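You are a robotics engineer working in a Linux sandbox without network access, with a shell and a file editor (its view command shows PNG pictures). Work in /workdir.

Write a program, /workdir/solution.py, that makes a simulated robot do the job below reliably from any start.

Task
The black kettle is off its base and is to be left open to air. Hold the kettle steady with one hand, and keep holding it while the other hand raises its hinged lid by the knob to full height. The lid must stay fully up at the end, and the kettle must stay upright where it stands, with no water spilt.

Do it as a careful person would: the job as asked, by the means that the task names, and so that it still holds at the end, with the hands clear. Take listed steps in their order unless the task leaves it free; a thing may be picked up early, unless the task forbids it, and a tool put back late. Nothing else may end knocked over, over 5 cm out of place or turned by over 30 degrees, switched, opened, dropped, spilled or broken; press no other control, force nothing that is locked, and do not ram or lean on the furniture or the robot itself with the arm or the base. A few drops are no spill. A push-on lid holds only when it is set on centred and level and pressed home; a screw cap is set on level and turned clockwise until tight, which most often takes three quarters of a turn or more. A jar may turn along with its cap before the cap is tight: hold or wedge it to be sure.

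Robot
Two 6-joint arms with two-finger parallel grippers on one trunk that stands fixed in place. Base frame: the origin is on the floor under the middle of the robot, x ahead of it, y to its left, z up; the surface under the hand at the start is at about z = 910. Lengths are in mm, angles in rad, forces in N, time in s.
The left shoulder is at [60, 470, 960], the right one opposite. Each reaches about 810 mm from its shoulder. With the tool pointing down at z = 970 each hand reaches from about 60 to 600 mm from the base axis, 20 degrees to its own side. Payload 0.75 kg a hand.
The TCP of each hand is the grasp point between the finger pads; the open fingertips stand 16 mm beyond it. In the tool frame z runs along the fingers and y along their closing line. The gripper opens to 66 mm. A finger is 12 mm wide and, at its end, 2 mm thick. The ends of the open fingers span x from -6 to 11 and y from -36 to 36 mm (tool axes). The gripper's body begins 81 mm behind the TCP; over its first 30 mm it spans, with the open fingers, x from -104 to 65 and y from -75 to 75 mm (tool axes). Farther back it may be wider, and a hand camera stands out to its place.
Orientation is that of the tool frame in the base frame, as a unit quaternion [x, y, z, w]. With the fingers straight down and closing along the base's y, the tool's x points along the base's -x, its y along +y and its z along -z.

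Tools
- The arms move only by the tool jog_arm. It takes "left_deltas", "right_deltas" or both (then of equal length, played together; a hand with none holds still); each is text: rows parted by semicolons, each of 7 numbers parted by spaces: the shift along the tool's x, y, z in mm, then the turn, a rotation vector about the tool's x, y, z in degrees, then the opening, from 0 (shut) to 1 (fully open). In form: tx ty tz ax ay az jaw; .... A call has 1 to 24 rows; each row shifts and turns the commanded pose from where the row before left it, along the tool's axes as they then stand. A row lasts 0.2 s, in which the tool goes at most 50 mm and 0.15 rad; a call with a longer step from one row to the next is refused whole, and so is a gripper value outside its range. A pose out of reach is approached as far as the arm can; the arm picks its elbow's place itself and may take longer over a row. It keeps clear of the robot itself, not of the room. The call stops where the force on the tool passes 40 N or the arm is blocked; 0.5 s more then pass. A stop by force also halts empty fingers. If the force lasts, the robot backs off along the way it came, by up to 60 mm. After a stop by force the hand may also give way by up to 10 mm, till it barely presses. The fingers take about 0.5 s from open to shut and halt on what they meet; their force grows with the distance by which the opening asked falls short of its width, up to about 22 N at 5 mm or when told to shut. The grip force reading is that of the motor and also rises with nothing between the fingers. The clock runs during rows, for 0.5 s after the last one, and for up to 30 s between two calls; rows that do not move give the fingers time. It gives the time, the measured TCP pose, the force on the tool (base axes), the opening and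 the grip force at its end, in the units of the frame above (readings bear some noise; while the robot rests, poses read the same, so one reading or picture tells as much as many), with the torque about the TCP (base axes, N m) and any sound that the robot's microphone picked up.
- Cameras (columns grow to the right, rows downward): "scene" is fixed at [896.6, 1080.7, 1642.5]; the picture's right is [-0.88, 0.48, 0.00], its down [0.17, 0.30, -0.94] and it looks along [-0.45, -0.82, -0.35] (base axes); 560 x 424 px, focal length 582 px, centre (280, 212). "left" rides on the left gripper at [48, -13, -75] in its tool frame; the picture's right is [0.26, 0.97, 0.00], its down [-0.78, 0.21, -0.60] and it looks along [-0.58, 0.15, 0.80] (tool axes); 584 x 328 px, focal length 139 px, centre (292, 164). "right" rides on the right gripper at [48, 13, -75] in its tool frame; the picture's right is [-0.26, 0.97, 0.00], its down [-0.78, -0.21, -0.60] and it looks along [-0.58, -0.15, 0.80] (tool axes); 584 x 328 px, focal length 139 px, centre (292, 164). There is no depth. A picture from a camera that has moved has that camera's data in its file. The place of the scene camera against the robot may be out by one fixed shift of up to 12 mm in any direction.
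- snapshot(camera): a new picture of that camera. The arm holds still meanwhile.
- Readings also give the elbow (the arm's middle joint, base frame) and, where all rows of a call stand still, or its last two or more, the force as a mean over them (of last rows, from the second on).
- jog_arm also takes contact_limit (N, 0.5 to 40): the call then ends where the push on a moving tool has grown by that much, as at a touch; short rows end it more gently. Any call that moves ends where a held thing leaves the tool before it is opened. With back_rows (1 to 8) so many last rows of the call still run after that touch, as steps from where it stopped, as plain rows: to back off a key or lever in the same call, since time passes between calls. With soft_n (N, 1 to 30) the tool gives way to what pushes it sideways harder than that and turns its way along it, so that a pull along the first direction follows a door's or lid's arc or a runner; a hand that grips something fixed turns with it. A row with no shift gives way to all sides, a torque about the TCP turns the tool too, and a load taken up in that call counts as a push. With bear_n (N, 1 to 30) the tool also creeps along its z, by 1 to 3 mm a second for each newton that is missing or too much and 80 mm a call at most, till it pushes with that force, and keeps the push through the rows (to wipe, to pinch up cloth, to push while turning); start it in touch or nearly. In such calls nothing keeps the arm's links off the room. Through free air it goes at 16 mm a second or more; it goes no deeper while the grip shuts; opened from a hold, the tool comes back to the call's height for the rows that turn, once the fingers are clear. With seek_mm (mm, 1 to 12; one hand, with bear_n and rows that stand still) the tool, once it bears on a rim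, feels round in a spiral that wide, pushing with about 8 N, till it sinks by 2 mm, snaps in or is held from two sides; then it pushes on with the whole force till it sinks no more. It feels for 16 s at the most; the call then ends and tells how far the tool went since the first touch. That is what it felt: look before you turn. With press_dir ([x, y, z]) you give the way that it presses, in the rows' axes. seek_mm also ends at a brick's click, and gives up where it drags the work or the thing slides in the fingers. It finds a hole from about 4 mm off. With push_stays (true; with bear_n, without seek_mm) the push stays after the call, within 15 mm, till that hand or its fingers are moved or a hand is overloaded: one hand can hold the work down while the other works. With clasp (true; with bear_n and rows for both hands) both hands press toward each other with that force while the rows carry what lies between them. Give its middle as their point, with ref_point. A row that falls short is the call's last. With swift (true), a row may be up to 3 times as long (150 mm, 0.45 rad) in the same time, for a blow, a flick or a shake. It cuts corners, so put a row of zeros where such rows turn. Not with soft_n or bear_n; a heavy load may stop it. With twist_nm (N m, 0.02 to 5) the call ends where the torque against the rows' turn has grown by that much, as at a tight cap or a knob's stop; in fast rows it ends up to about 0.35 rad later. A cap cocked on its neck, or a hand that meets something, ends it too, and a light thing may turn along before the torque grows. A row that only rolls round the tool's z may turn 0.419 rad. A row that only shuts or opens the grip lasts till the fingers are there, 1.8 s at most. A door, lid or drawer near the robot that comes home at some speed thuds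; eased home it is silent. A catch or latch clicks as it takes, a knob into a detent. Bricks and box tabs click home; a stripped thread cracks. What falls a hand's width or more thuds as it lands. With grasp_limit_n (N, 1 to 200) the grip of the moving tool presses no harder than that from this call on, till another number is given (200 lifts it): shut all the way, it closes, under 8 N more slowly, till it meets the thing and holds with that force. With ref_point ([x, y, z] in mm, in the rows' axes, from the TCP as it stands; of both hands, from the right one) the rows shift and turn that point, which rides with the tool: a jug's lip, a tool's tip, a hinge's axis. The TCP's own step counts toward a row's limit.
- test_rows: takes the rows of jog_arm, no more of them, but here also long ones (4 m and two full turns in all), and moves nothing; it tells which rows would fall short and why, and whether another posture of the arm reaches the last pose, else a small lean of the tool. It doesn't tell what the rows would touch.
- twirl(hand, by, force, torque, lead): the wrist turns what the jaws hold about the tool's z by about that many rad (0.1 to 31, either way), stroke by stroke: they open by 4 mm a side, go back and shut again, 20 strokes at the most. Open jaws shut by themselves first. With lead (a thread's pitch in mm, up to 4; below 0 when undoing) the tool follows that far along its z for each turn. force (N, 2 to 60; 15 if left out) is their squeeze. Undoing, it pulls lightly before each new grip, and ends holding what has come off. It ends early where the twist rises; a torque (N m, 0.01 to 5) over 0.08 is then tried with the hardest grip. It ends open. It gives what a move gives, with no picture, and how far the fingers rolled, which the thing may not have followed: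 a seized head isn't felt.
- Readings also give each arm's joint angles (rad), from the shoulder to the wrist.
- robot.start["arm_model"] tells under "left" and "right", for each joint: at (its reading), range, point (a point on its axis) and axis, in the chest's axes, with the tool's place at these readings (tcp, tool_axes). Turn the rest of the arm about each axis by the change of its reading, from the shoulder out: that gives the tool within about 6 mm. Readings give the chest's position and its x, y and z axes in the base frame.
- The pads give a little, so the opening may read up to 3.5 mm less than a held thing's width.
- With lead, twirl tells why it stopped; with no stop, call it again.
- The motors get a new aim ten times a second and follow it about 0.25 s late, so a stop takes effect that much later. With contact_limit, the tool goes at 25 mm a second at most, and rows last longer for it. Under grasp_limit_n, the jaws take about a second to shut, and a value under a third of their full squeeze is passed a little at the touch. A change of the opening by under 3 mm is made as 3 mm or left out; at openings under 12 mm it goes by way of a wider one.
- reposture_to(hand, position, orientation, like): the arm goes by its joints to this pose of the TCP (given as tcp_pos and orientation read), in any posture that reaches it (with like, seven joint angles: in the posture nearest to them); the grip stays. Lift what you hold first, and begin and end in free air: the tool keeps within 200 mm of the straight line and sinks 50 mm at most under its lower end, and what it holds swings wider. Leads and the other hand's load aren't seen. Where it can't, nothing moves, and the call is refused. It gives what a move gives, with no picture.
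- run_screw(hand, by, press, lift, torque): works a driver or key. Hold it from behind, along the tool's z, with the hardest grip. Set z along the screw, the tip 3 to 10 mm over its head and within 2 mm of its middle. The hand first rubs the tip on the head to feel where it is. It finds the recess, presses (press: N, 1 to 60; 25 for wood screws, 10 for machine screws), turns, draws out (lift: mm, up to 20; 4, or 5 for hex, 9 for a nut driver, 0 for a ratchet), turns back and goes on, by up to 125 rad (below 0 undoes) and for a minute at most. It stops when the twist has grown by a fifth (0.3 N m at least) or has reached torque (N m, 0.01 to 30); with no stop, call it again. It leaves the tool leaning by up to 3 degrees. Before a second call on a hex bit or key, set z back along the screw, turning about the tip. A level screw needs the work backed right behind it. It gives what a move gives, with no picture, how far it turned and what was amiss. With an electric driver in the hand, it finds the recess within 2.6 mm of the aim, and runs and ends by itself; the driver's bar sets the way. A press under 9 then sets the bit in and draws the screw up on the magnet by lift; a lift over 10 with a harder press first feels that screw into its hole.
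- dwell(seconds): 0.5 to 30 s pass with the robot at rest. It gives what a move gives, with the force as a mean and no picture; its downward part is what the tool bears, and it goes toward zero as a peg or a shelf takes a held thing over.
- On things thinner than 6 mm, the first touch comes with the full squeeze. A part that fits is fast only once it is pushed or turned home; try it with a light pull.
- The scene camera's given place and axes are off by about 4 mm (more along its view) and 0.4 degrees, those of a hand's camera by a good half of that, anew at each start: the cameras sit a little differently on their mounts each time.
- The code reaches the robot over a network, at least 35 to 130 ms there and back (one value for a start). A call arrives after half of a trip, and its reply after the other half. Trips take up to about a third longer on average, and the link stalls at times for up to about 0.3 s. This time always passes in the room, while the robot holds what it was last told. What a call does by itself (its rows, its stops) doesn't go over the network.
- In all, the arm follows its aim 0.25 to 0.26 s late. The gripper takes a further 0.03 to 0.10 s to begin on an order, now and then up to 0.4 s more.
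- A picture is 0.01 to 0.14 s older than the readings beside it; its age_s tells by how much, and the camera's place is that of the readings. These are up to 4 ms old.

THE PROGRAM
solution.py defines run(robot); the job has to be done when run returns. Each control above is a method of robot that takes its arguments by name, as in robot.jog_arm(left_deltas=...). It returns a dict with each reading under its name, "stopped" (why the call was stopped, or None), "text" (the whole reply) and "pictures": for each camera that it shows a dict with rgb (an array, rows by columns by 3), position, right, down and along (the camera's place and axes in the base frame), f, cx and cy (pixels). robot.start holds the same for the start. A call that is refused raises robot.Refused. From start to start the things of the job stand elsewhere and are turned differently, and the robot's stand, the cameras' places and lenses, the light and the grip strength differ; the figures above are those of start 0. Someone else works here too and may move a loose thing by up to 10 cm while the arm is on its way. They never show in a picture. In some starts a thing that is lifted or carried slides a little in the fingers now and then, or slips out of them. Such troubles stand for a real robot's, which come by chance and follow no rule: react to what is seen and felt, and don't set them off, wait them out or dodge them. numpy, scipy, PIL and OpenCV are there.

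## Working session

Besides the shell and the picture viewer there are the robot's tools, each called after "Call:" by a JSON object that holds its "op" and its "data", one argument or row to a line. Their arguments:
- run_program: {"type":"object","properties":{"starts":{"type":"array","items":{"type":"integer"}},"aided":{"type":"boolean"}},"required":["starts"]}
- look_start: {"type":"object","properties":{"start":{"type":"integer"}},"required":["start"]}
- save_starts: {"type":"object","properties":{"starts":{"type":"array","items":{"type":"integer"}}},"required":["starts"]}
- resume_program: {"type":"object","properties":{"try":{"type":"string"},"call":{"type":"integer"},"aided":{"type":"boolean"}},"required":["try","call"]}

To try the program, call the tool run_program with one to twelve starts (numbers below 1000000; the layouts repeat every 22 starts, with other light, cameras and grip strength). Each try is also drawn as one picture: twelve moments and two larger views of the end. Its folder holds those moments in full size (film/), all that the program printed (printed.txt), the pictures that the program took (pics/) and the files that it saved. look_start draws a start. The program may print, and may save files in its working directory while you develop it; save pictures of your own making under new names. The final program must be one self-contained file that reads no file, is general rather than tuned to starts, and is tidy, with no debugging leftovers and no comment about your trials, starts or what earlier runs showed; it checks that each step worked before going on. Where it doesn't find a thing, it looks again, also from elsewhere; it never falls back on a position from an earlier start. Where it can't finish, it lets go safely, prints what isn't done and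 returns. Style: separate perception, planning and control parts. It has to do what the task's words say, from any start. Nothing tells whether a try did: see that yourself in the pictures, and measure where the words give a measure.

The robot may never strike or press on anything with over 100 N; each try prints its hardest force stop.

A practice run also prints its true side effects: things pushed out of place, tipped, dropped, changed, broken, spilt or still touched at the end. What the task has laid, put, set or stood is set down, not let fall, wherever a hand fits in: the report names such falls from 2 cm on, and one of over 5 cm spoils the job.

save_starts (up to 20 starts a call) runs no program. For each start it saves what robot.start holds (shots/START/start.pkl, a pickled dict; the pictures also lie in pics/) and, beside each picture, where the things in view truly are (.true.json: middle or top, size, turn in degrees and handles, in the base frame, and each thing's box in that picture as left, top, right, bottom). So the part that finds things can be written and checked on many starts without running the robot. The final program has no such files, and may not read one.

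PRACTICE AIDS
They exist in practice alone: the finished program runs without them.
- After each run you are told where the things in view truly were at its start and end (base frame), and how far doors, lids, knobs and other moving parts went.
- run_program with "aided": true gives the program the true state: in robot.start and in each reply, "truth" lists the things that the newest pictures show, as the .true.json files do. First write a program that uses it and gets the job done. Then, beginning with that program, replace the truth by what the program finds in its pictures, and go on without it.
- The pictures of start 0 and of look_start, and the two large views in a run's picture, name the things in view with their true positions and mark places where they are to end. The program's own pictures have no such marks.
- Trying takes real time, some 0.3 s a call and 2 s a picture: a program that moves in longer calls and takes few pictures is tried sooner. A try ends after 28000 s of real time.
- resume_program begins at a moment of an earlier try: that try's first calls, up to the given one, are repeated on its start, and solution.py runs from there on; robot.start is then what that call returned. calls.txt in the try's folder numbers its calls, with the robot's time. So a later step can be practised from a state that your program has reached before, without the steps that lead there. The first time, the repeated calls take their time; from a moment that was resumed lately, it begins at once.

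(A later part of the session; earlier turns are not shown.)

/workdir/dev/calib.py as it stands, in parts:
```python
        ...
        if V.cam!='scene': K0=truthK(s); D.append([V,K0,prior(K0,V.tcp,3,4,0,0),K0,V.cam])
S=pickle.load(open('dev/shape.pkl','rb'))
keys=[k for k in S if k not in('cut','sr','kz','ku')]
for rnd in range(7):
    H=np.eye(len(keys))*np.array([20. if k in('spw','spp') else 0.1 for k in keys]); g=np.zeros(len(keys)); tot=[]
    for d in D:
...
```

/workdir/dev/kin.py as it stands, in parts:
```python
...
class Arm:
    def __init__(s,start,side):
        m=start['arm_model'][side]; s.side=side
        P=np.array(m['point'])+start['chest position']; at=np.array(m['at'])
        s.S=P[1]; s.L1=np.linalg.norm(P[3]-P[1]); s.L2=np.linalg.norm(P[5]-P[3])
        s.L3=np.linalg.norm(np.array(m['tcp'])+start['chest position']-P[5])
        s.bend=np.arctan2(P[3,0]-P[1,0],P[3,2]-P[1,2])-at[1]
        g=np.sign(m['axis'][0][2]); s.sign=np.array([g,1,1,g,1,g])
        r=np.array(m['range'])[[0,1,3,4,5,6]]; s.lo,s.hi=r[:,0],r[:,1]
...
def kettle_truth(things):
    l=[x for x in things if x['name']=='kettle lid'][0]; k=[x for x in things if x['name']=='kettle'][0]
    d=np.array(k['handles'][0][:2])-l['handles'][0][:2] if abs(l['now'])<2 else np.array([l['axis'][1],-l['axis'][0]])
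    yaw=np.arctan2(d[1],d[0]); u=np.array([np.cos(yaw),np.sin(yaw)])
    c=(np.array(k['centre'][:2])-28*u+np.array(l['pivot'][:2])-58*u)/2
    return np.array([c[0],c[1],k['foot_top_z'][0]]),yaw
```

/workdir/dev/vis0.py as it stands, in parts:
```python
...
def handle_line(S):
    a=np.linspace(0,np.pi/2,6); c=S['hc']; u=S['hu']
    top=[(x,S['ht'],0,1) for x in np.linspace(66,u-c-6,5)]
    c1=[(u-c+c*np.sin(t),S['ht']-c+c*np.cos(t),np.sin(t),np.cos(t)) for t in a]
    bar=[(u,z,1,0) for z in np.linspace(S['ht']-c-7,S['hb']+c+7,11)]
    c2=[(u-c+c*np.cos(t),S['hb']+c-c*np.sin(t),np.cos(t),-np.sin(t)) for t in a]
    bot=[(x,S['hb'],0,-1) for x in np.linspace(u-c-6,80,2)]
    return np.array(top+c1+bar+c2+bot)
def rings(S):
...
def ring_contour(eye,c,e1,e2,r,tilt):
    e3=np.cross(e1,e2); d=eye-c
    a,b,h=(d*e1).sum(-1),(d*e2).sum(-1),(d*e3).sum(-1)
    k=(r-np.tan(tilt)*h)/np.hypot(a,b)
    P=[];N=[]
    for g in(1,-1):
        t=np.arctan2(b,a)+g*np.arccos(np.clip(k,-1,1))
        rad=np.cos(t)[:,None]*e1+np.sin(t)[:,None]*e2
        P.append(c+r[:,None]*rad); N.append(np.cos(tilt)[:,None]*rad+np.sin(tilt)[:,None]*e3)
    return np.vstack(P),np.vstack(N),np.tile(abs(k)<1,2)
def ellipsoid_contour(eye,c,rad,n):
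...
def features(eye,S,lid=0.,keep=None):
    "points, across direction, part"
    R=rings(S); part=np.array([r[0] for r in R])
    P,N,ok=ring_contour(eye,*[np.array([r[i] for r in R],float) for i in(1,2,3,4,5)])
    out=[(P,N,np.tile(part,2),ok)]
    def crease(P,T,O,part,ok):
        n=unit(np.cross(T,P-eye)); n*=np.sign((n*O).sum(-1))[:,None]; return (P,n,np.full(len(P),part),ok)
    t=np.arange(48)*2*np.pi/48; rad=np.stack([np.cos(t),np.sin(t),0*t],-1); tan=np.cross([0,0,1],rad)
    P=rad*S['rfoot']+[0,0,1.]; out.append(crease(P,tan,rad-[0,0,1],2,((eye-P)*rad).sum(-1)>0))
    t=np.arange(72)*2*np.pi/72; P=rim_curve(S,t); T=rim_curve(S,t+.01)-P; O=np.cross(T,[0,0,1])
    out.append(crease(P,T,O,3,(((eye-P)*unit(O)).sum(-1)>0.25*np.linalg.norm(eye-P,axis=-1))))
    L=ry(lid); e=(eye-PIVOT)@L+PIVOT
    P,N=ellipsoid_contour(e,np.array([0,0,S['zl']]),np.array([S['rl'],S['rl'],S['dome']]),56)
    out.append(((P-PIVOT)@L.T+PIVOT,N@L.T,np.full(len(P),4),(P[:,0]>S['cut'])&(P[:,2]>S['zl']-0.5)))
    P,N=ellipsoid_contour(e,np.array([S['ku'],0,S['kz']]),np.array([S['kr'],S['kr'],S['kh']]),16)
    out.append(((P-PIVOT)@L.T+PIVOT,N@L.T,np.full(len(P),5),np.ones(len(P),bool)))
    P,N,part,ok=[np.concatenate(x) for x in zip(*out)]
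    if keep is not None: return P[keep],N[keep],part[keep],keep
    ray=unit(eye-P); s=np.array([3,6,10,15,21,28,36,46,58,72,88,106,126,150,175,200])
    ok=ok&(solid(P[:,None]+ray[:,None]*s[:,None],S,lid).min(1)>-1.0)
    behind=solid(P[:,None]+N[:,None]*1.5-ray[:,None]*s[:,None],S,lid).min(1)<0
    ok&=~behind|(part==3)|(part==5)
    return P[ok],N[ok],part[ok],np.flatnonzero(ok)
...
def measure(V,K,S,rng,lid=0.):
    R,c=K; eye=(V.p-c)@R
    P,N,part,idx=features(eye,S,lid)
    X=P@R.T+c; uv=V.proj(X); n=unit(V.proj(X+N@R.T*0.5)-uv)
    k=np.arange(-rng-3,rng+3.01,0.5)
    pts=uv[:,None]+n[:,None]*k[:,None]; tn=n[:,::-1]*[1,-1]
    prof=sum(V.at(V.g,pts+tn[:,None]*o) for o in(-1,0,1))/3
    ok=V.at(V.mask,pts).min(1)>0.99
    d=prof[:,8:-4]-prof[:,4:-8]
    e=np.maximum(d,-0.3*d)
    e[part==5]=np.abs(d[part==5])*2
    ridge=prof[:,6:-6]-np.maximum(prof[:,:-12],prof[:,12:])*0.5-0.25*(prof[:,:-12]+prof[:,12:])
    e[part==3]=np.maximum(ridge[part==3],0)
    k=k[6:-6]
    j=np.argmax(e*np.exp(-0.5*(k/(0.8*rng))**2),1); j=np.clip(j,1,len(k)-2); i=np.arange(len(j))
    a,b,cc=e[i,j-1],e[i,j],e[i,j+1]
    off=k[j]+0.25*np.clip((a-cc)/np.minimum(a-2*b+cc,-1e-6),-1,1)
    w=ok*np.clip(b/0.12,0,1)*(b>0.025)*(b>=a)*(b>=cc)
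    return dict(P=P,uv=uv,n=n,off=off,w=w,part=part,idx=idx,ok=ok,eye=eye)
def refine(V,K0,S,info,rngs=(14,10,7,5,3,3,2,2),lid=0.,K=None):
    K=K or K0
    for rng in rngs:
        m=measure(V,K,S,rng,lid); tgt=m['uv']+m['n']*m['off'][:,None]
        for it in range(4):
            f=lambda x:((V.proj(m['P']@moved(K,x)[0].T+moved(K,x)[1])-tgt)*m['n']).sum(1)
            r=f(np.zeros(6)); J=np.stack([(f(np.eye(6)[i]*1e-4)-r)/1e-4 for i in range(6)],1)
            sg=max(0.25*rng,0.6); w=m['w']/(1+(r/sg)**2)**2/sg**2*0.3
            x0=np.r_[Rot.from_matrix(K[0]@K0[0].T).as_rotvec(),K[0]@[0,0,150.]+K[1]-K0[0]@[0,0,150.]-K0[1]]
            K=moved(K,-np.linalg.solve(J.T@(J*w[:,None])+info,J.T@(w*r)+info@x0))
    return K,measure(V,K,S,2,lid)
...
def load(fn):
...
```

View /workdir/dev/m.png

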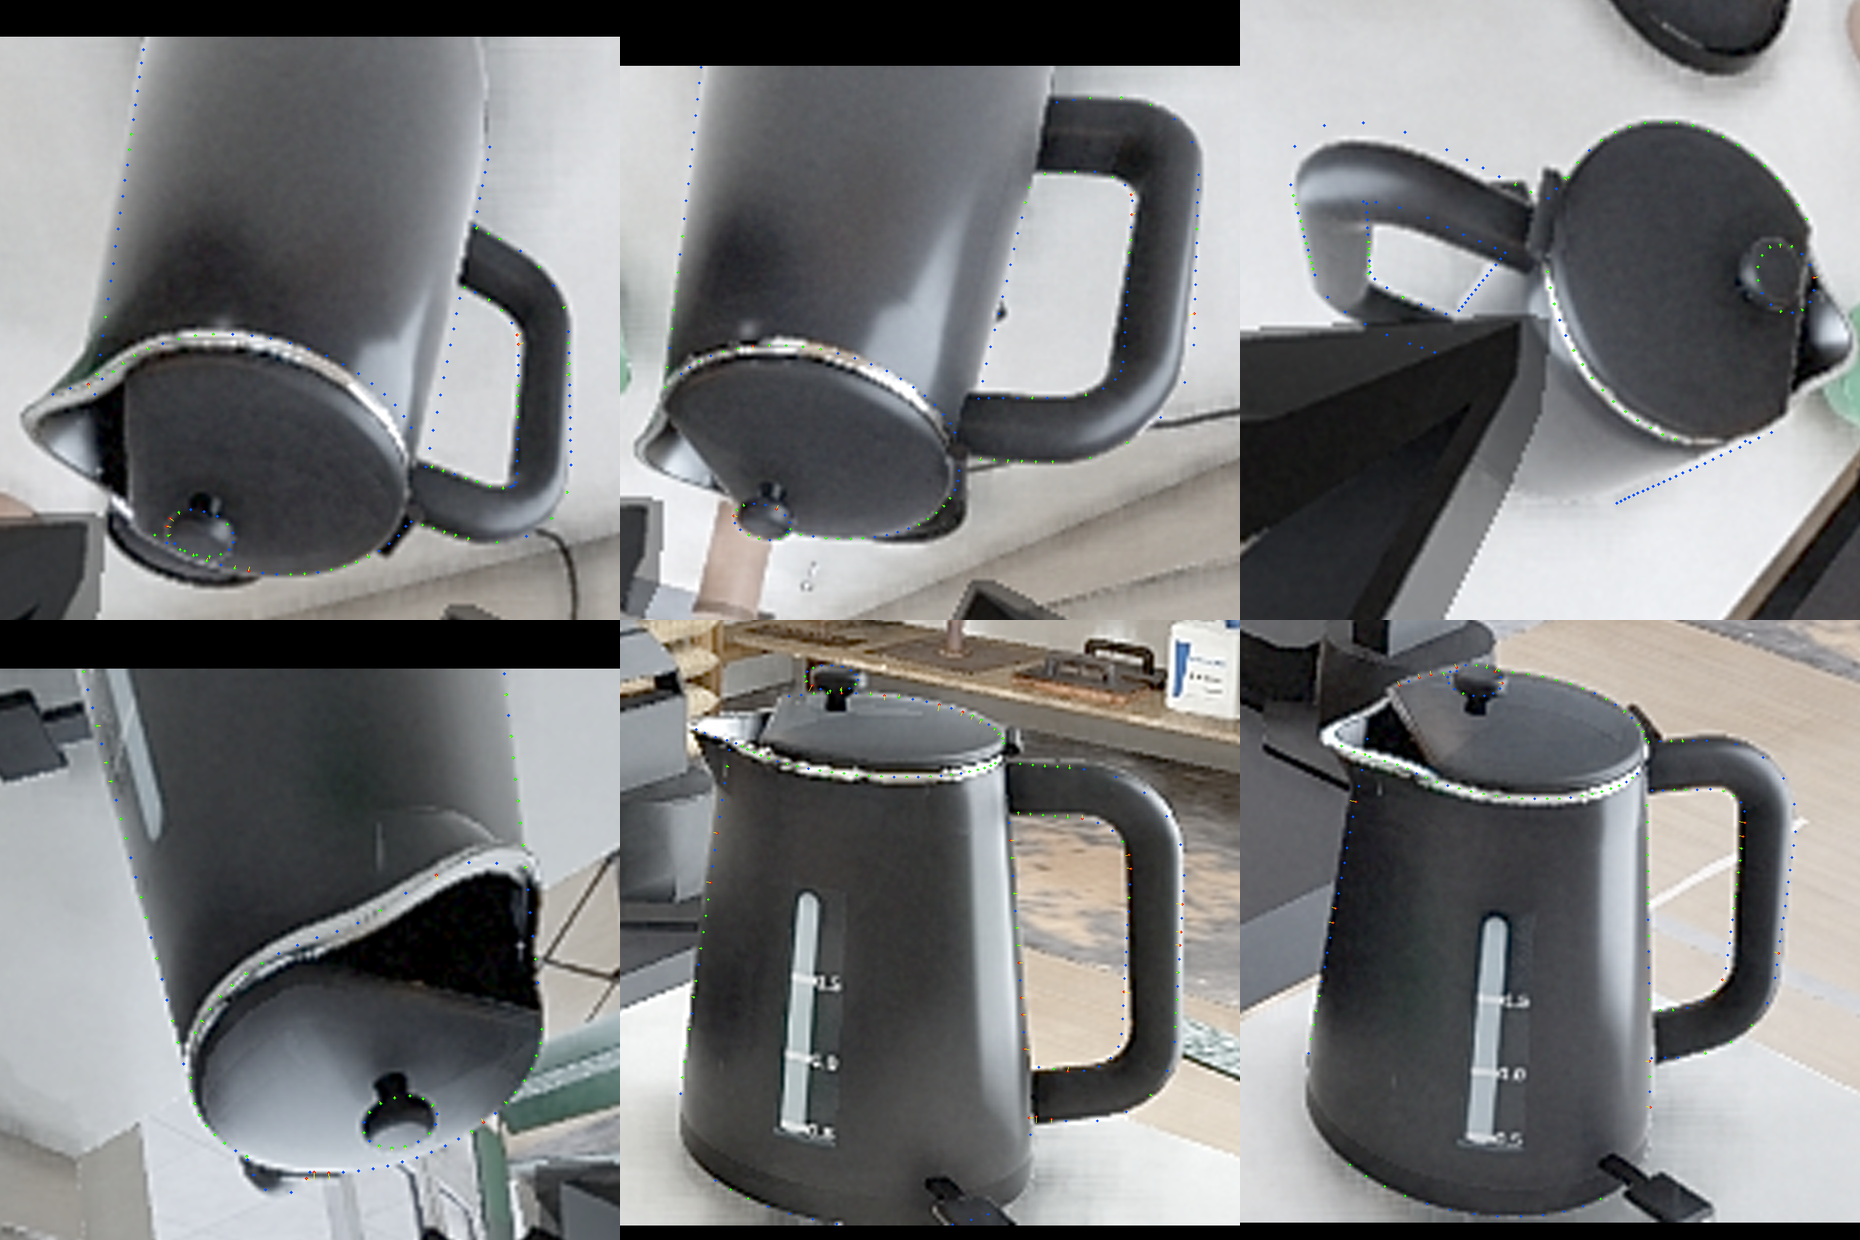

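```bash
cd /workdir; python3 - <<'E'
s=open('dev/vis0.py').read()
s=s.replace("    j=np.argmax(e*np.exp(-0.5*(k/(0.8*rng))**2),1);","    pk=np.zeros(e.shape,bool); pk[:,1:-1]=(e[:,1:-1]>=e[:,:-2])&(e[:,1:-1]>e[:,2:])\n    j=np.argmax(pk*e*np.exp(-0.5*(k/(0.8*rng))**2),1);")
s=s.replace("    return np.array(top+c1+bar+c2+bot)","    H=np.array(top+c1+bar+c2+bot); H[:,0]+=S['hs']*(113-H[:,1])/70*(H[:,0]>80); return H")
s=s.replace("sg=max(0.25*rng,0.6)","sg=max(0.4*rng,0.7)").replace("/sg**2*0.3","/min(sg,2)**2*0.5")
s=s.replace("return np.vstack(P),np.vstack(N),np.tile(abs(k)<1,2)","return np.vstack(P),np.vstack(N),np.tile(abs(k)<1,2)")
s=s.replace("    out=[(P,N,np.tile(part,2),ok)]","    P[np.tile(part,2)==1,1]*=S['hv']\n    out=[(P,N,np.tile(part,2),ok)]")
open('dev/vis0.py','w').write(s)
s=open('dev/calib.py').read()
s=s.replace("S=pickle.load(open('dev/shape.pkl','rb'))","S={'hs':0.,'hv':1.,**pickle.load(open('dev/shape.pkl','rb'))}").replace("('spw','spp')","('spw','spp','hv')")
open('dev/calib.py','w').write(s)
E
python3 dev/calib.py >/dev/null;python3 dev/calib.py | tail -13
```

```text
0.698 0.644 {'hs': 2.99, 'hv': 1.15, 'rb': 78.41, 'rt': 59.35, 'rfoot': 77.42, 'zrim': 194.43, 'rrim': 58.89, 'sp': 17.75, 'spw': 0.66, 'spz': -0.12, 'rl': 58.56, 'zl': 197.96, 'dome': 10.9, 'cut': -38.0, 'kr': 11.85, 'kz': 222.0, 'kh': 5.28, 'ku': -16.2, 'hr': 10.03, 'hu': 124.03, 'ht': 178.93, 'hb': 41.8, 'hc': 29.24, 'sr': 4.0, 'spp': 1.98}
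0.698 0.65 {'hs': 3.0, 'hv': 1.16, 'rb': 78.41, 'rt': 59.36, 'rfoot': 77.42, 'zrim': 194.42, 'rrim': 58.89, 'sp': 17.78, 'spw': 0.66, 'spz': -0.09, 'rl': 58.58, 'zl': 197.91, 'dome': 10.97, 'cut': -38.0, 'kr': 11.85, 'kz': 222.0, 'kh': 5.28, 'ku': -16.2, 'hr': 10.03, 'hu': 124.04, 'ht': 178.93, 'hb': 41.8, 'hc': 29.23, 'sr': 4.0, 'spp': 1.99}
left rot base [ 1.9 -0.1 -2.7] tool [0.7 1.4 3. ] tcp err [ 2.7  7.5 -2.5] tool [ 4.6  6.9 -0.4]
left rot base [ 0.7 -1.1 -3.4] tool [1.4 0.4 3.3] tcp err [1.7 6.9 1. ] tool [ 3.8  3.5 -5. ]
left rot base [-2.5 -4.7 -1.7] tool [-0.5  4.   4. ] tcp err [3.4 1.4 6.6] tool [ 5.6 -1.  -5.1]
left rot base [ 0.8  0.2 -3.2] tool [-1.7 -1.9  2.1] tcp err [3.2 6.5 4.1] tool [ 2.1 -4.4 -6.7]
right rot base [-0.8  0.2  2.9] tool [-1.5  0.7 -2.5] tcp err [1.  0.7 2.8] tool [-2.7 -0.2 -1.5]
right rot base [-0.2  0.2  2.2] tool [-1.4  0.3 -1.7] tcp err [ 1.7  0.5 -0. ] tool [-1.2 -0.9  1. ]
right rot base [ 0.8 -1.2  1.2] tool [-0.2 -1.2 -1.5] tcp err [1.  0.3 2.1] tool [-1.9 -0.9 -1. ]
right rot base [ 1.3 -1.   1.8] tool [-0.   1.8 -1.7] tcp err [0.9 0.2 2.1] tool [ 1.2  1.6 -1.2]
right rot base [ 1.6 -2.9  1.8] tool [-1.3  2.1 -2.8] tcp err [ 0.3 -2.1  2.1] tool [-0.1  1.1 -2.8]
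right rot base [-0.5  0.2  2.8] tool [-1.6  0.5 -2.4] tcp err [0.7 1.3 2.3] tool [-2.5  0.4 -1. ]
right rot base [ 2.  -0.6 -1. ] tool [ 1.1 -2.  -0.4] tcp err [-0.9 -0.5  1.6] tool [-1.5  0.9 -0.8]
```

View /workdir/dev/m.png

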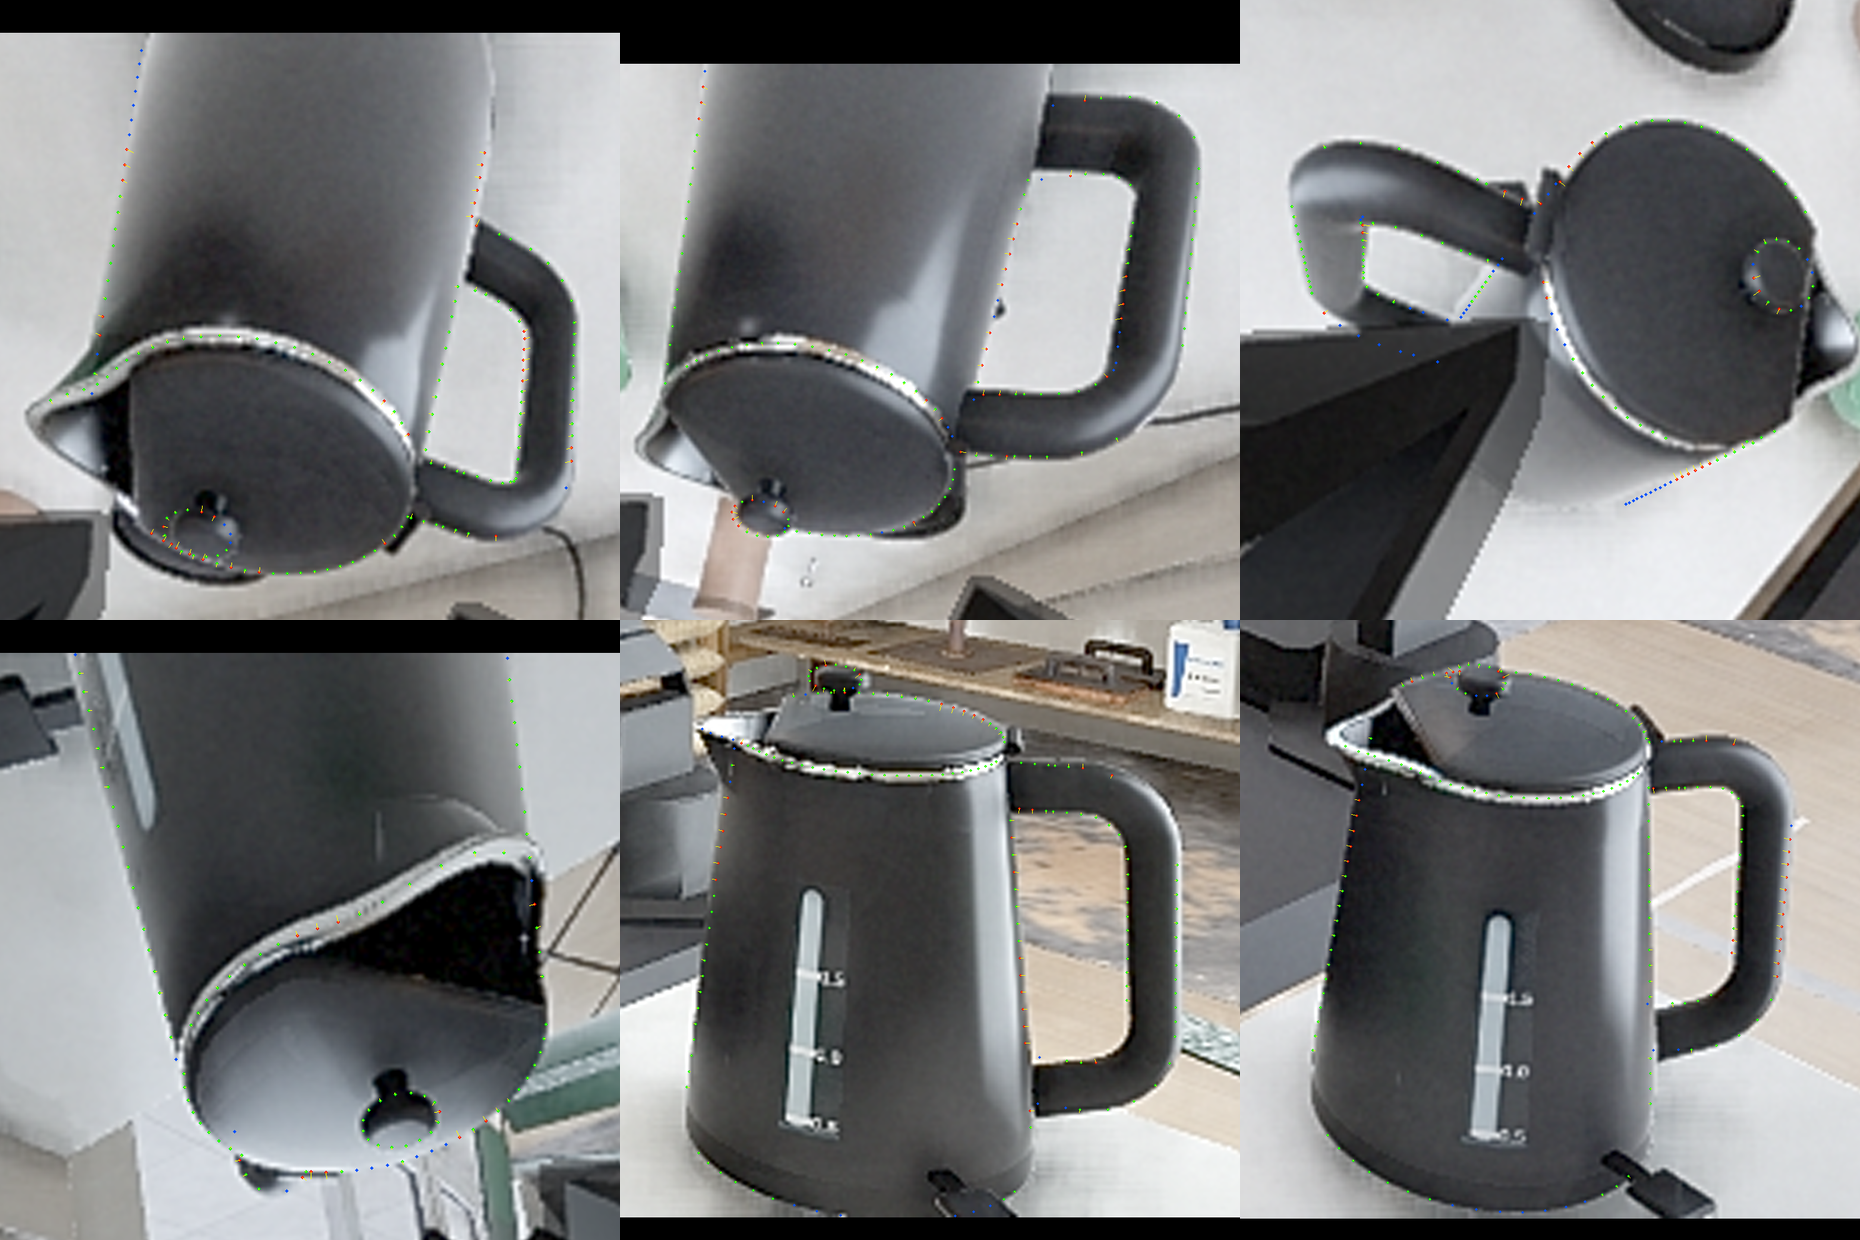

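```bash
cd /workdir; mkdir -p src; cat > src/a_geom.py <<'E'
"""Hold the kettle with one hand and raise its lid by the knob with the other.

Lengths are in mm and angles in rad; poses are 4 x 4 matrices. The kettle's own
frame has its origin under the middle of the body, x toward the handle and z up.
"""
from dataclasses import dataclass
from itertools import product

import cv2
import numpy as np
from scipy.spatial.transform import Rotation

SIDES = ("left", "right")
COUNTER_Z = 910.0
JAW_MAX = 66.0


class Failed(Exception):
    """A step did not work."""


# ----------------------------------------------------------------------------
# Geometry
# ----------------------------------------------------------------------------

def unit(v):
    return v / np.maximum(np.linalg.norm(v, axis=-1, keepdims=True), 1e-9)


def turn(axis, angle):
    """Poses turned about a coordinate axis (0, 1 or 2); angle may be an array."""
    angle = np.asarray(angle, float)
    i, j = (axis + 1) % 3, (axis + 2) % 3
    pose = np.tile(np.eye(4), angle.shape + (1, 1))
    pose[..., i, i] = pose[..., j, j] = np.cos(angle)
    pose[..., j, i] = np.sin(angle)
    pose[..., i, j] = -np.sin(angle)
    return pose


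def shift(x=0.0, y=0.0, z=0.0):
    offset = np.stack(np.broadcast_arrays(x, y, z), -1)
    pose = np.tile(np.eye(4), offset.shape[:-1] + (1, 1))
    pose[..., :3, 3] = offset
    return pose


def carry(pose, points):
    """Points (..., n, 3) given in the frame of a pose, in the outer frame."""
    return points @ np.swapaxes(pose[..., :3, :3], -1, -2) + pose[..., None, :3, 3]


def nudged(pose, step, about):
    """A pose turned by step[:3] about a point and then shifted by step[3:]."""
    change = shift(*(about + step[3:]))
    change[:3, :3] = Rotation.from_rotvec(step[:3]).as_matrix()
    return change @ shift(*-about) @ pose


def difference(to, start, point=(0.0, 0.0, 0.0)):
    """Rotation vector between two poses, and the shift of a point riding on them."""
    spin = Rotation.from_matrix(to[:3, :3] @ start[:3, :3].T).as_rotvec()
    return np.r_[spin, ((to - start) @ np.r_[point, 1.0])[:3]]


def pointing(azimuth, pitch, roll=0.0):
    """Tool orientation: fingers along the azimuth and pitched down; at roll 0 the camera is below."""
    return turn(2, azimuth) @ turn(1, pitch) @ turn(0, roll) @ turn(1, np.pi / 2)


def upright(pose):
    """The kettle pose that stands level on the counter and is nearest to a fitted one."""
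    middle = carry(pose, MIDDLE[None])[0]
    return shift(middle[0], middle[1], COUNTER_Z) @ turn(2, np.arctan2(pose[1, 0], pose[0, 0]))


# ----------------------------------------------------------------------------
# Shapes of the kettle and of the hand
# ----------------------------------------------------------------------------

MIDDLE = np.array([0.0, 0.0, 160.0])
FOOT_R, BODY_R, BODY_TAPER = 77.4, 79.7, 0.1047
RIM_R, RIM_Z, SPOUT_LENGTH, SPOUT_SPAN = 58.9, 194.4, 17.8, 0.66
LID_R, LID_Z, LID_DOME, LID_CUT = 58.6, 198.0, 11.0, -38.0
HINGE = np.array([58.0, 0.0, 199.0])
LID_OPEN = np.radians(82)
KNOB = np.array([-16.2, 0.0, 222.0])
KNOB_RADII = np.array([11.8, 11.8, 5.3])
BAR_X, BAR_SLANT, BAR_R, BAR_HALF_WIDTH = 124.0, 0.043, 10.0, 11.6
HANDLE_TOP, HANDLE_BOTTOM, HANDLE_BEND = 179.0, 41.8, 29.0

# Cross-sections of a finger: z, the range of x, and the range of y beyond its pad.
FINGER = np.array([(16, -6, 7, 0, 3), (2, -9, 11, 0, 8), (-14, -13, 15, 1, 14), (-30, -18, 19, 2, 20),
                   (-44, -22, 25, 3, 25), (-56, -25, 25, 4, 26), (-70, -26, 18, 4, 26)], float)
# Spheres (x, y, z, radius) round the rail, the cameras and the wrist.
PALM = np.array([(x, y, -96, 19) for x in (-12, 12) for y in (-58, -35, -12, 12, 35, 58)]
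                + [(-78, 0, -113, 36), (-45, 0, -120, 22), (48, 8, -80, 19), (48, -8, -80, 19),
                   (0, 0, -130, 36), (0, 0, -165, 36), (0, 0, -200, 38)], float)


def finger_corners(opening):
    """Corners of the fingers' sections in the tool frame: (finger, section, corner, 3)."""
    return np.array([[[(x, side * (opening / 2 + y), z) for x in (x0, x1) for y in (y0, y1)]
                      for z, x0, x1, y0, y1 in FINGER] for side in (1, -1)])


def lid_pose(angle):
    """Carries the shut lid to this opening angle, in the kettle's frame."""
    return shift(*HINGE) @ turn(1, angle) @ shift(*-HINGE)


def bar_x(z):
    return BAR_X + BAR_SLANT * (113 - z)


def rim_radius(bearing):
    """Radius of the rim, spout included, at a bearing from the handle (0 to 2 pi)."""
    return RIM_R + SPOUT_LENGTH * np.cos(np.clip((bearing - np.pi) / SPOUT_SPAN, -1, 1) * np.pi / 2) ** 4


def kettle_distance(points, lid=0.0):
    """Rough signed distance from points (..., n, 3) in the kettle's frame to its surface."""
    def extruded(a, b):
        return np.hypot(np.maximum(a, 0), np.maximum(b, 0)) + np.minimum(np.maximum(a, b), 0)

    x, y, z = np.moveaxis(points, -1, 0)
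    flare = (rim_radius(np.arctan2(y, x) % (2 * np.pi)) - RIM_R) * np.clip((z - 165) / 30, 0, 1)
    body = extruded(np.hypot(x, y) - (BODY_R - BODY_TAPER * z + flare), abs(z - 98) - 97.5)
    loop = extruded(x - bar_x(z) + HANDLE_BEND, abs(z - (HANDLE_TOP + HANDLE_BOTTOM) / 2)
                    - (HANDLE_TOP - HANDLE_BOTTOM) / 2 + HANDLE_BEND) - HANDLE_BEND
    handle = extruded(np.hypot(loop, y) - BAR_R, 50 - x)
    on_lid = carry(lid_pose(-np.asarray(lid)), points)
    x, y, z = np.moveaxis(on_lid, -1, 0)
    r = np.hypot(x, y)
    dome = LID_Z + LID_DOME * np.sqrt(np.clip(1 - (r / LID_R) ** 2, 0, 1))
    cover = extruded(np.maximum(r - LID_R, LID_CUT - x), np.maximum(z - dome, RIM_Z + 1 - z))
    knob = extruded(np.hypot(x - KNOB[0], y) - 6.5, abs(z - KNOB[2])) - KNOB_RADII[2]
    return np.minimum(np.minimum(body, handle), np.minimum(cover, knob))


E
cat > src/c_plan.py <<'E'
# ----------------------------------------------------------------------------
# Planning
# ----------------------------------------------------------------------------

class Arm:
    """Kinematics of one arm, in the postures with the elbow up and the wrist bent forward."""
    JOINTS = [0, 1, 3, 4, 5, 6]

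    def __init__(self, start, side):
        model = start["arm_model"][side]
        points = np.array(model["point"])
        self.side = side
        self.shoulder = points[1] + start["chest position"]
        upper = points[3] - points[1]
        self.upper = np.linalg.norm(upper)
        self.fore = np.linalg.norm(points[5] - points[3])
        self.hand = np.linalg.norm(model["tcp"] - points[5])
        self.kink = np.arctan2(upper[0], upper[2]) - model["at"][1]
        mirror = np.sign(model["axis"][0][2])
        self.signs = np.array([mirror, 1, 1, mirror, 1, mirror])
        self.low, self.high = np.array(model["range"])[self.JOINTS].T

    def links(self, q):
        """Elbow point, wrist point and tool pose at joint angles (..., 6)."""
        q = np.moveaxis(np.asarray(q), -1, 0)
        waist = turn(2, q[0])
        elbow = self.shoulder + self.upper * (waist @ turn(1, q[1] + self.kink))[..., :3, 2]
        forearm = waist @ turn(1, q[1] + q[2] - np.pi / 2)
        wrist = elbow + self.fore * forearm[..., :3, 0]
        tool = forearm @ turn(0, q[3]) @ turn(1, q[4]) @ turn(0, q[5]) @ turn(1, np.pi / 2)
        tool[..., :3, 3] = wrist + self.hand * tool[..., :3, 2]
        return elbow, wrist, tool

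    def solve(self, tool):
        """Joint angles for tool poses, and the reach that is left over."""
        x, y, z = np.moveaxis(tool[..., :3, 3] - self.hand * tool[..., :3, 2] - self.shoulder, -1, 0)
        span = np.sqrt(x * x + y * y + z * z)
        cosine = (span ** 2 - self.upper ** 2 - self.fore ** 2) / (2 * self.upper * self.fore)
        bend = np.arccos(np.clip(cosine, -1, 1))
        lean = np.arctan2(np.hypot(x, y), z) - np.arctan2(self.fore * np.sin(bend),
                                                          self.upper + self.fore * np.cos(bend))
        waist = np.arctan2(y, x)
        rest = turn(1, np.pi / 2 - lean - bend) @ turn(2, -waist) @ tool @ turn(1, -np.pi / 2)
        q = [waist, lean - self.kink, bend + self.kink, np.arctan2(rest[..., 1, 0], -rest[..., 2, 0]),
             np.arccos(np.clip(rest[..., 0, 0], -1, 1)), np.arctan2(rest[..., 0, 1], rest[..., 0, 2])]
        return np.stack(q, -1), self.upper + self.fore - span

    def strain(self, tool):
        """Joint angles along tool paths (..., n, 4, 4) and how awkward each path is (inf: impossible)."""
        q, spare = self.solve(tool)
        spare = spare.min(-1)
        room = np.minimum(q - self.low, self.high - q).min((-1, -2))
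        bent = q[..., 4].min(-1)
        jump = abs(np.diff(q, axis=-2)).max((-1, -2), initial=0)
        cost = (3 * shortfall(spare, 45) + 2 * shortfall(room, 0.45) + 3 * shortfall(bent, 0.7))
        return q, np.where((spare > 6) & (room > 0.08) & (bent > 0.2) & (jump < 0.9), cost, np.inf)

    def spheres(self, q, opening):
        """Centres (..., n, 3) and radii (n) of spheres round the fingers, the hand and the links."""
        elbow, wrist, tool = self.links(q)
        corners = finger_corners(opening).reshape(-1, 3)
        along = np.linspace(0, 1, 7)[1:, None]
        centres = [carry(tool, np.vstack([corners, PALM[:, :3]])),
                   wrist[..., None, :] + along * (elbow - wrist)[..., None, :],
                   elbow[..., None, :] + along[:3] * (self.shoulder - elbow)[..., None, :]]
        return np.concatenate(centres, -2), np.r_[np.zeros(len(corners)), PALM[:, 3], np.full(9, 33.0)]


def shortfall(value, wanted):
    return np.maximum(1 - value / wanted, 0) ** 2


def clearances(arm, q, opening, kettle, lid=0.0):
    """Gaps (..., sphere) of an arm to the kettle, and the least gap (...) to what may stand round it."""
    centres, radii = arm.spheres(q, opening)
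    local = carry(np.linalg.inv(kettle), centres)
    distance = np.hypot(local[..., 0], local[..., 1])
    over_counter = np.clip((centres[..., 0] - 300) / 100, 0, 1)
    clutter = over_counter * np.interp(distance, [300, 370], [55, 175])
    return kettle_distance(local, lid) - radii, (local[..., 2] - radii - clutter).min(-1)


def gap_between(first, second):
    """Least gap between two sets of spheres."""
    (a, ra), (b, rb) = first, second
    squared = (a * a).sum(-1)[..., :, None] + (b * b).sum(-1)[..., None, :] - 2 * a @ np.swapaxes(b, -1, -2)
    return (np.sqrt(np.maximum(squared, 0)) - ra[:, None] - rb).min((-1, -2))


@dataclass
class Grip:
    """A way for one hand to take a part; the pose is in the frame of the kettle with its lid shut."""
    part: str
    side: str
    pose: np.ndarray
    opening: float
    cost: float
    path: np.ndarray

    def at(self, back=0.0, lid=0.0):
        return lid_pose(lid) @ self.pose @ shift(z=-np.asarray(back))


STANDOFF = 70.0
PAD = 7.0
FINGER_POINTS = 2 * 4 * len(FINGER)


def handle_poses():
    for z, bearing, pitch, roll in product((118, 138), range(-100, 101, 10), (10, 22, 35, 48), (0, 180)):
        pose = shift(bar_x(z), 0, z) @ pointing(*np.radians([bearing + 180, pitch, roll])) @ shift(z=-2)
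        yield pose, 0.6 * (bearing / 100) ** 2 + 0.3 * (pitch / 48) ** 2


def spout_poses():
    for pitch, slant, roll in product((36, 44, 52), range(-30, 31, 10), (90, -90)):
        pose = (shift(-71, 0, 186) @ pointing(0, np.radians(pitch), np.radians(roll))
                @ turn(1, np.radians(slant)) @ shift(z=-10))
        yield pose, 2.5 + (slant / 30) ** 2 + ((52 - pitch) / 20) ** 2


def knob_poses():
    for bearing, pitch, roll in product(range(0, 360, 6), (18, 25, 32, 40, 50), (0, 180)):
        pose = shift(*KNOB) @ pointing(*np.radians([bearing + 180, pitch, roll])) @ shift(z=-PAD)
        yield pose, 0.5 * ((pitch - 28) / 15) ** 2


def grips(arm, kettle, part, keep=25):
    """The best ways for an arm to come to a part of the kettle, work it and leave it."""
    candidates, opening, touch = {"handle": (handle_poses, 50.0, 6.0), "spout": (spout_poses, 28.0, -30.0),
                                  "knob": (knob_poses, 44.0, 1.0)}[part]
    poses, costs = map(np.array, zip(*candidates()))
    backs = np.array([STANDOFF, 45, 25, 12, 0])
    lids = np.zeros(len(backs))
    if part == "knob":
        lids = np.r_[lids, np.linspace(0, LID_OPEN, 9)[1:], [LID_OPEN] * 3]
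        backs = np.r_[backs, np.zeros(8), 20, 45, STANDOFF]
    q, strain = arm.strain(kettle @ lid_pose(lids) @ poses[:, None] @ shift(z=-backs))
    possible = np.isfinite(strain)
    poses, q, costs = poses[possible], q[possible], (costs + strain)[possible]
    gaps, around = clearances(arm, q, opening, kettle, lids)
    fingers, rest = gaps[..., :FINGER_POINTS].min((1, 2)), gaps[..., FINGER_POINTS:].min((1, 2))
    around = around.min(1)
    costs += 2 * shortfall(rest, 30) + shortfall(around, 25) + shortfall(fingers - touch, 5)
    costs[(fingers < touch) | (rest < 9) | (around < 0)] = np.inf
    return [Grip(part, arm.side, poses[i], opening, costs[i], q[i])
            for i in np.argsort(costs)[:keep] if np.isfinite(costs[i])]


def plan_job(arms, kettle):
    """The best pair of a hold (on the handle, else on the spout) and a grip on the knob."""
    best, least = None, np.inf
    for holder, lifter in (SIDES, SIDES[::-1]):
        holds = grips(arms[holder], kettle, "handle") + grips(arms[holder], kettle, "spout")
        lifts = grips(arms[lifter], kettle, "knob")
        for hold, lift in sorted(product(holds, lifts), key=lambda pair: pair[0].cost + pair[1].cost):
            if hold.cost + lift.cost >= least:
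                break
            gap = gap_between(arms[holder].spheres(hold.path[-1], hold.opening),
                              arms[lifter].spheres(lift.path, lift.opening)).min()
            cost = hold.cost + lift.cost + 4 * shortfall(gap, 60)
            if gap > 20 and cost < least:
                best, least = (hold, lift), cost
    if best is None:
        raise Failed("no pair of grips reaches the kettle where it stands")
    return best


E
cat > dev/t5.py <<'E'
import sys,pickle,json,time; sys.path.insert(0,'/workdir/dev')
exec(open('src/a_geom.py').read()+open('src/c_plan.py').read())
from kin import kettle_truth
np.set_printoptions(precision=1,suppress=True,linewidth=200)
st=pickle.load(open('shots/0/start.pkl','rb')); arms={s:Arm(st,s) for s in SIDES}
def desc(g,K):
    z=g.pose[:3,2]; q,sp=arms[g.side].solve(arms[g.side].links(g.path)[2])
    return f"{g.side[0]} {g.part:6s} b={np.degrees(np.arctan2(-z[1],-z[0])):4.0f} p={np.degrees(np.arcsin(-z[2])):2.0f} cam={'up' if g.pose[2,0]>0 else 'dn'} c={g.cost:.1f} spare={sp.min():3.0f} q4={q[:,4].min():.1f}"
if __name__=='__main__':
  for s in range(22):
    c,yaw=kettle_truth(json.load(open(f'shots/{s}/pics/000_scene.true.json'))['things']); K=shift(*c)@turn(2,yaw)
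    t=time.time()
    try:
        h,l=plan_job(arms,K); gap=gap_between(arms[h.side].spheres(h.path[-1],h.opening),arms[l.side].spheres(l.path,l.opening)).min()
        print(s,f'{np.degrees(yaw):4.0f}',desc(h,K),'|',desc(l,K),f'gap {gap:.0f} t={time.time()-t:.1f}')
    except Failed as e: print(s,f'{np.degrees(yaw):4.0f}',e,{(sd,p):len(grips(arms[sd],K,p)) for sd in SIDES for p in('handle','spout','knob')})
E
python3 dev/t5.py
```

```text
0  -58 l spout  b= 180 p=44 cam=dn c=2.7 spare=132 q4=0.8 | r knob   b= -54 p=32 cam=up c=0.7 spare= 63 q4=0.7 gap 23 t=0.6
1   84 r spout  b= 180 p=44 cam=dn c=2.7 spare= 64 q4=1.2 | l knob   b=  66 p=18 cam=up c=1.1 spare= 33 q4=0.4 gap 22 t=0.2
2  -87 l spout  b=-166 p=43 cam=up c=2.9 spare= 36 q4=1.1 | r knob   b= -72 p=18 cam=up c=0.8 spare= 98 q4=0.4 gap 21 t=0.3
3 -154 r handle b=  -0 p=10 cam=dn c=0.0 spare=291 q4=1.0 | l knob   b=-114 p=25 cam=up c=0.2 spare= 56 q4=0.8 gap 75 t=0.2
4  147 l handle b= -30 p=10 cam=dn c=0.1 spare=310 q4=0.7 | r knob   b=  66 p=25 cam=up c=0.2 spare= 44 q4=0.7 gap 52 t=0.2
5    1 r handle b= -90 p=10 cam=dn c=1.0 spare= 27 q4=1.0 | l knob   b=  66 p=18 cam=up c=0.4 spare= 42 q4=1.4 gap 51 t=0.1
6 -157 l handle b= -50 p=10 cam=dn c=0.2 spare= 65 q4=1.0 | r knob   b=  66 p=25 cam=up c=0.2 spare=130 q4=0.9 gap 58 t=0.2
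7   33 no pair of grips reaches the kettle where it stands {('left', 'handle'): 11, ('left', 'spout'): 0, ('left', 'knob'): 0, ('right', 'handle'): 0, ('right', 'spout'): 25, ('right', 'knob'): 0}
8  153 r handle b=  40 p=10 cam=dn c=0.1 spare= 71 q4=1.1 | l knob   b= -66 p=18 cam=up c=0.3 spare= 42 q4=1.0 gap 57 t=0.2
9   30 r spout  b=-166 p=43 cam=up c=3.0 spare= 34 q4=0.9 | l knob   b=  66 p=25 cam=up c=0.2 spare= 43 q4=1.1 gap 22 t=0.4
10   37 r spout  b= 180 p=44 cam=dn c=2.7 spare=115 q4=0.8 | l knob   b=  72 p=25 cam=up c=0.2 spare= 42 q4=0.7 gap 22 t=0.5
11   23 r spout  b= 180 p=44 cam=dn c=2.7 spare=123 q4=1.0 | l knob   b=  60 p=25 cam=up c=0.2 spare= 46 q4=1.1 gap 22 t=0.6
12  122 l handle b= -40 p=22 cam=dn c=0.2 spare=125 q4=1.2 | r knob   b=  72 p=18 cam=up c=0.3 spare= 42 q4=0.8 gap 63 t=0.1
13  113 l handle b= -20 p=10 cam=dn c=0.0 spare=211 q4=0.9 | r knob   b=  72 p=25 cam=up c=0.2 spare= 91 q4=1.0 gap 56 t=0.2
14  160 r handle b=  40 p=10 cam=dn c=0.1 spare=120 q4=0.9 | l knob   b= -60 p=18 cam=up c=0.5 spare= 32 q4=0.7 gap 47 t=0.3
15   26 r spout  b= 180 p=44 cam=dn c=2.7 spare= 98 q4=1.0 | l knob   b=  72 p=25 cam=up c=0.2 spare= 66 q4=0.8 gap 22 t=0.6
16   45 r spout  b= 180 p=44 cam=dn c=2.7 spare=124 q4=0.8 | l knob   b=  60 p=25 cam=up c=0.2 spare=122 q4=0.6 gap 22 t=0.6
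17 -117 r handle b=  40 p=22 cam=dn c=0.2 spare=148 q4=1.3 | l knob   b= -72 p=18 cam=up c=0.8 spare= 32 q4=1.0 gap 63 t=0.3
18  106 l handle b= -10 p=10 cam=dn c=0.0 spare=213 q4=0.8 | r knob   b=  72 p=18 cam=up c=0.3 spare=117 q4=1.2 gap 55 t=0.2
19   30 r spout  b= 180 p=44 cam=dn c=2.7 spare=134 q4=0.9 | l knob   b=  72 p=25 cam=up c=0.2 spare= 67 q4=0.7 gap 22 t=0.6
20  -56 l spout  b=-180 p=44 cam=dn c=2.7 spare= 49 q4=0.9 | r knob   b= -60 p=25 cam=up c=0.2 spare=106 q4=0.6 gap 22 t=0.6
21   54 r spout  b= 180 p=44 cam=dn c=2.7 spare= 87 q4=0.8 | l knob   b=  60 p=32 cam=up c=0.3 spare=107 q4=0.7 gap 22 t=0.6
```

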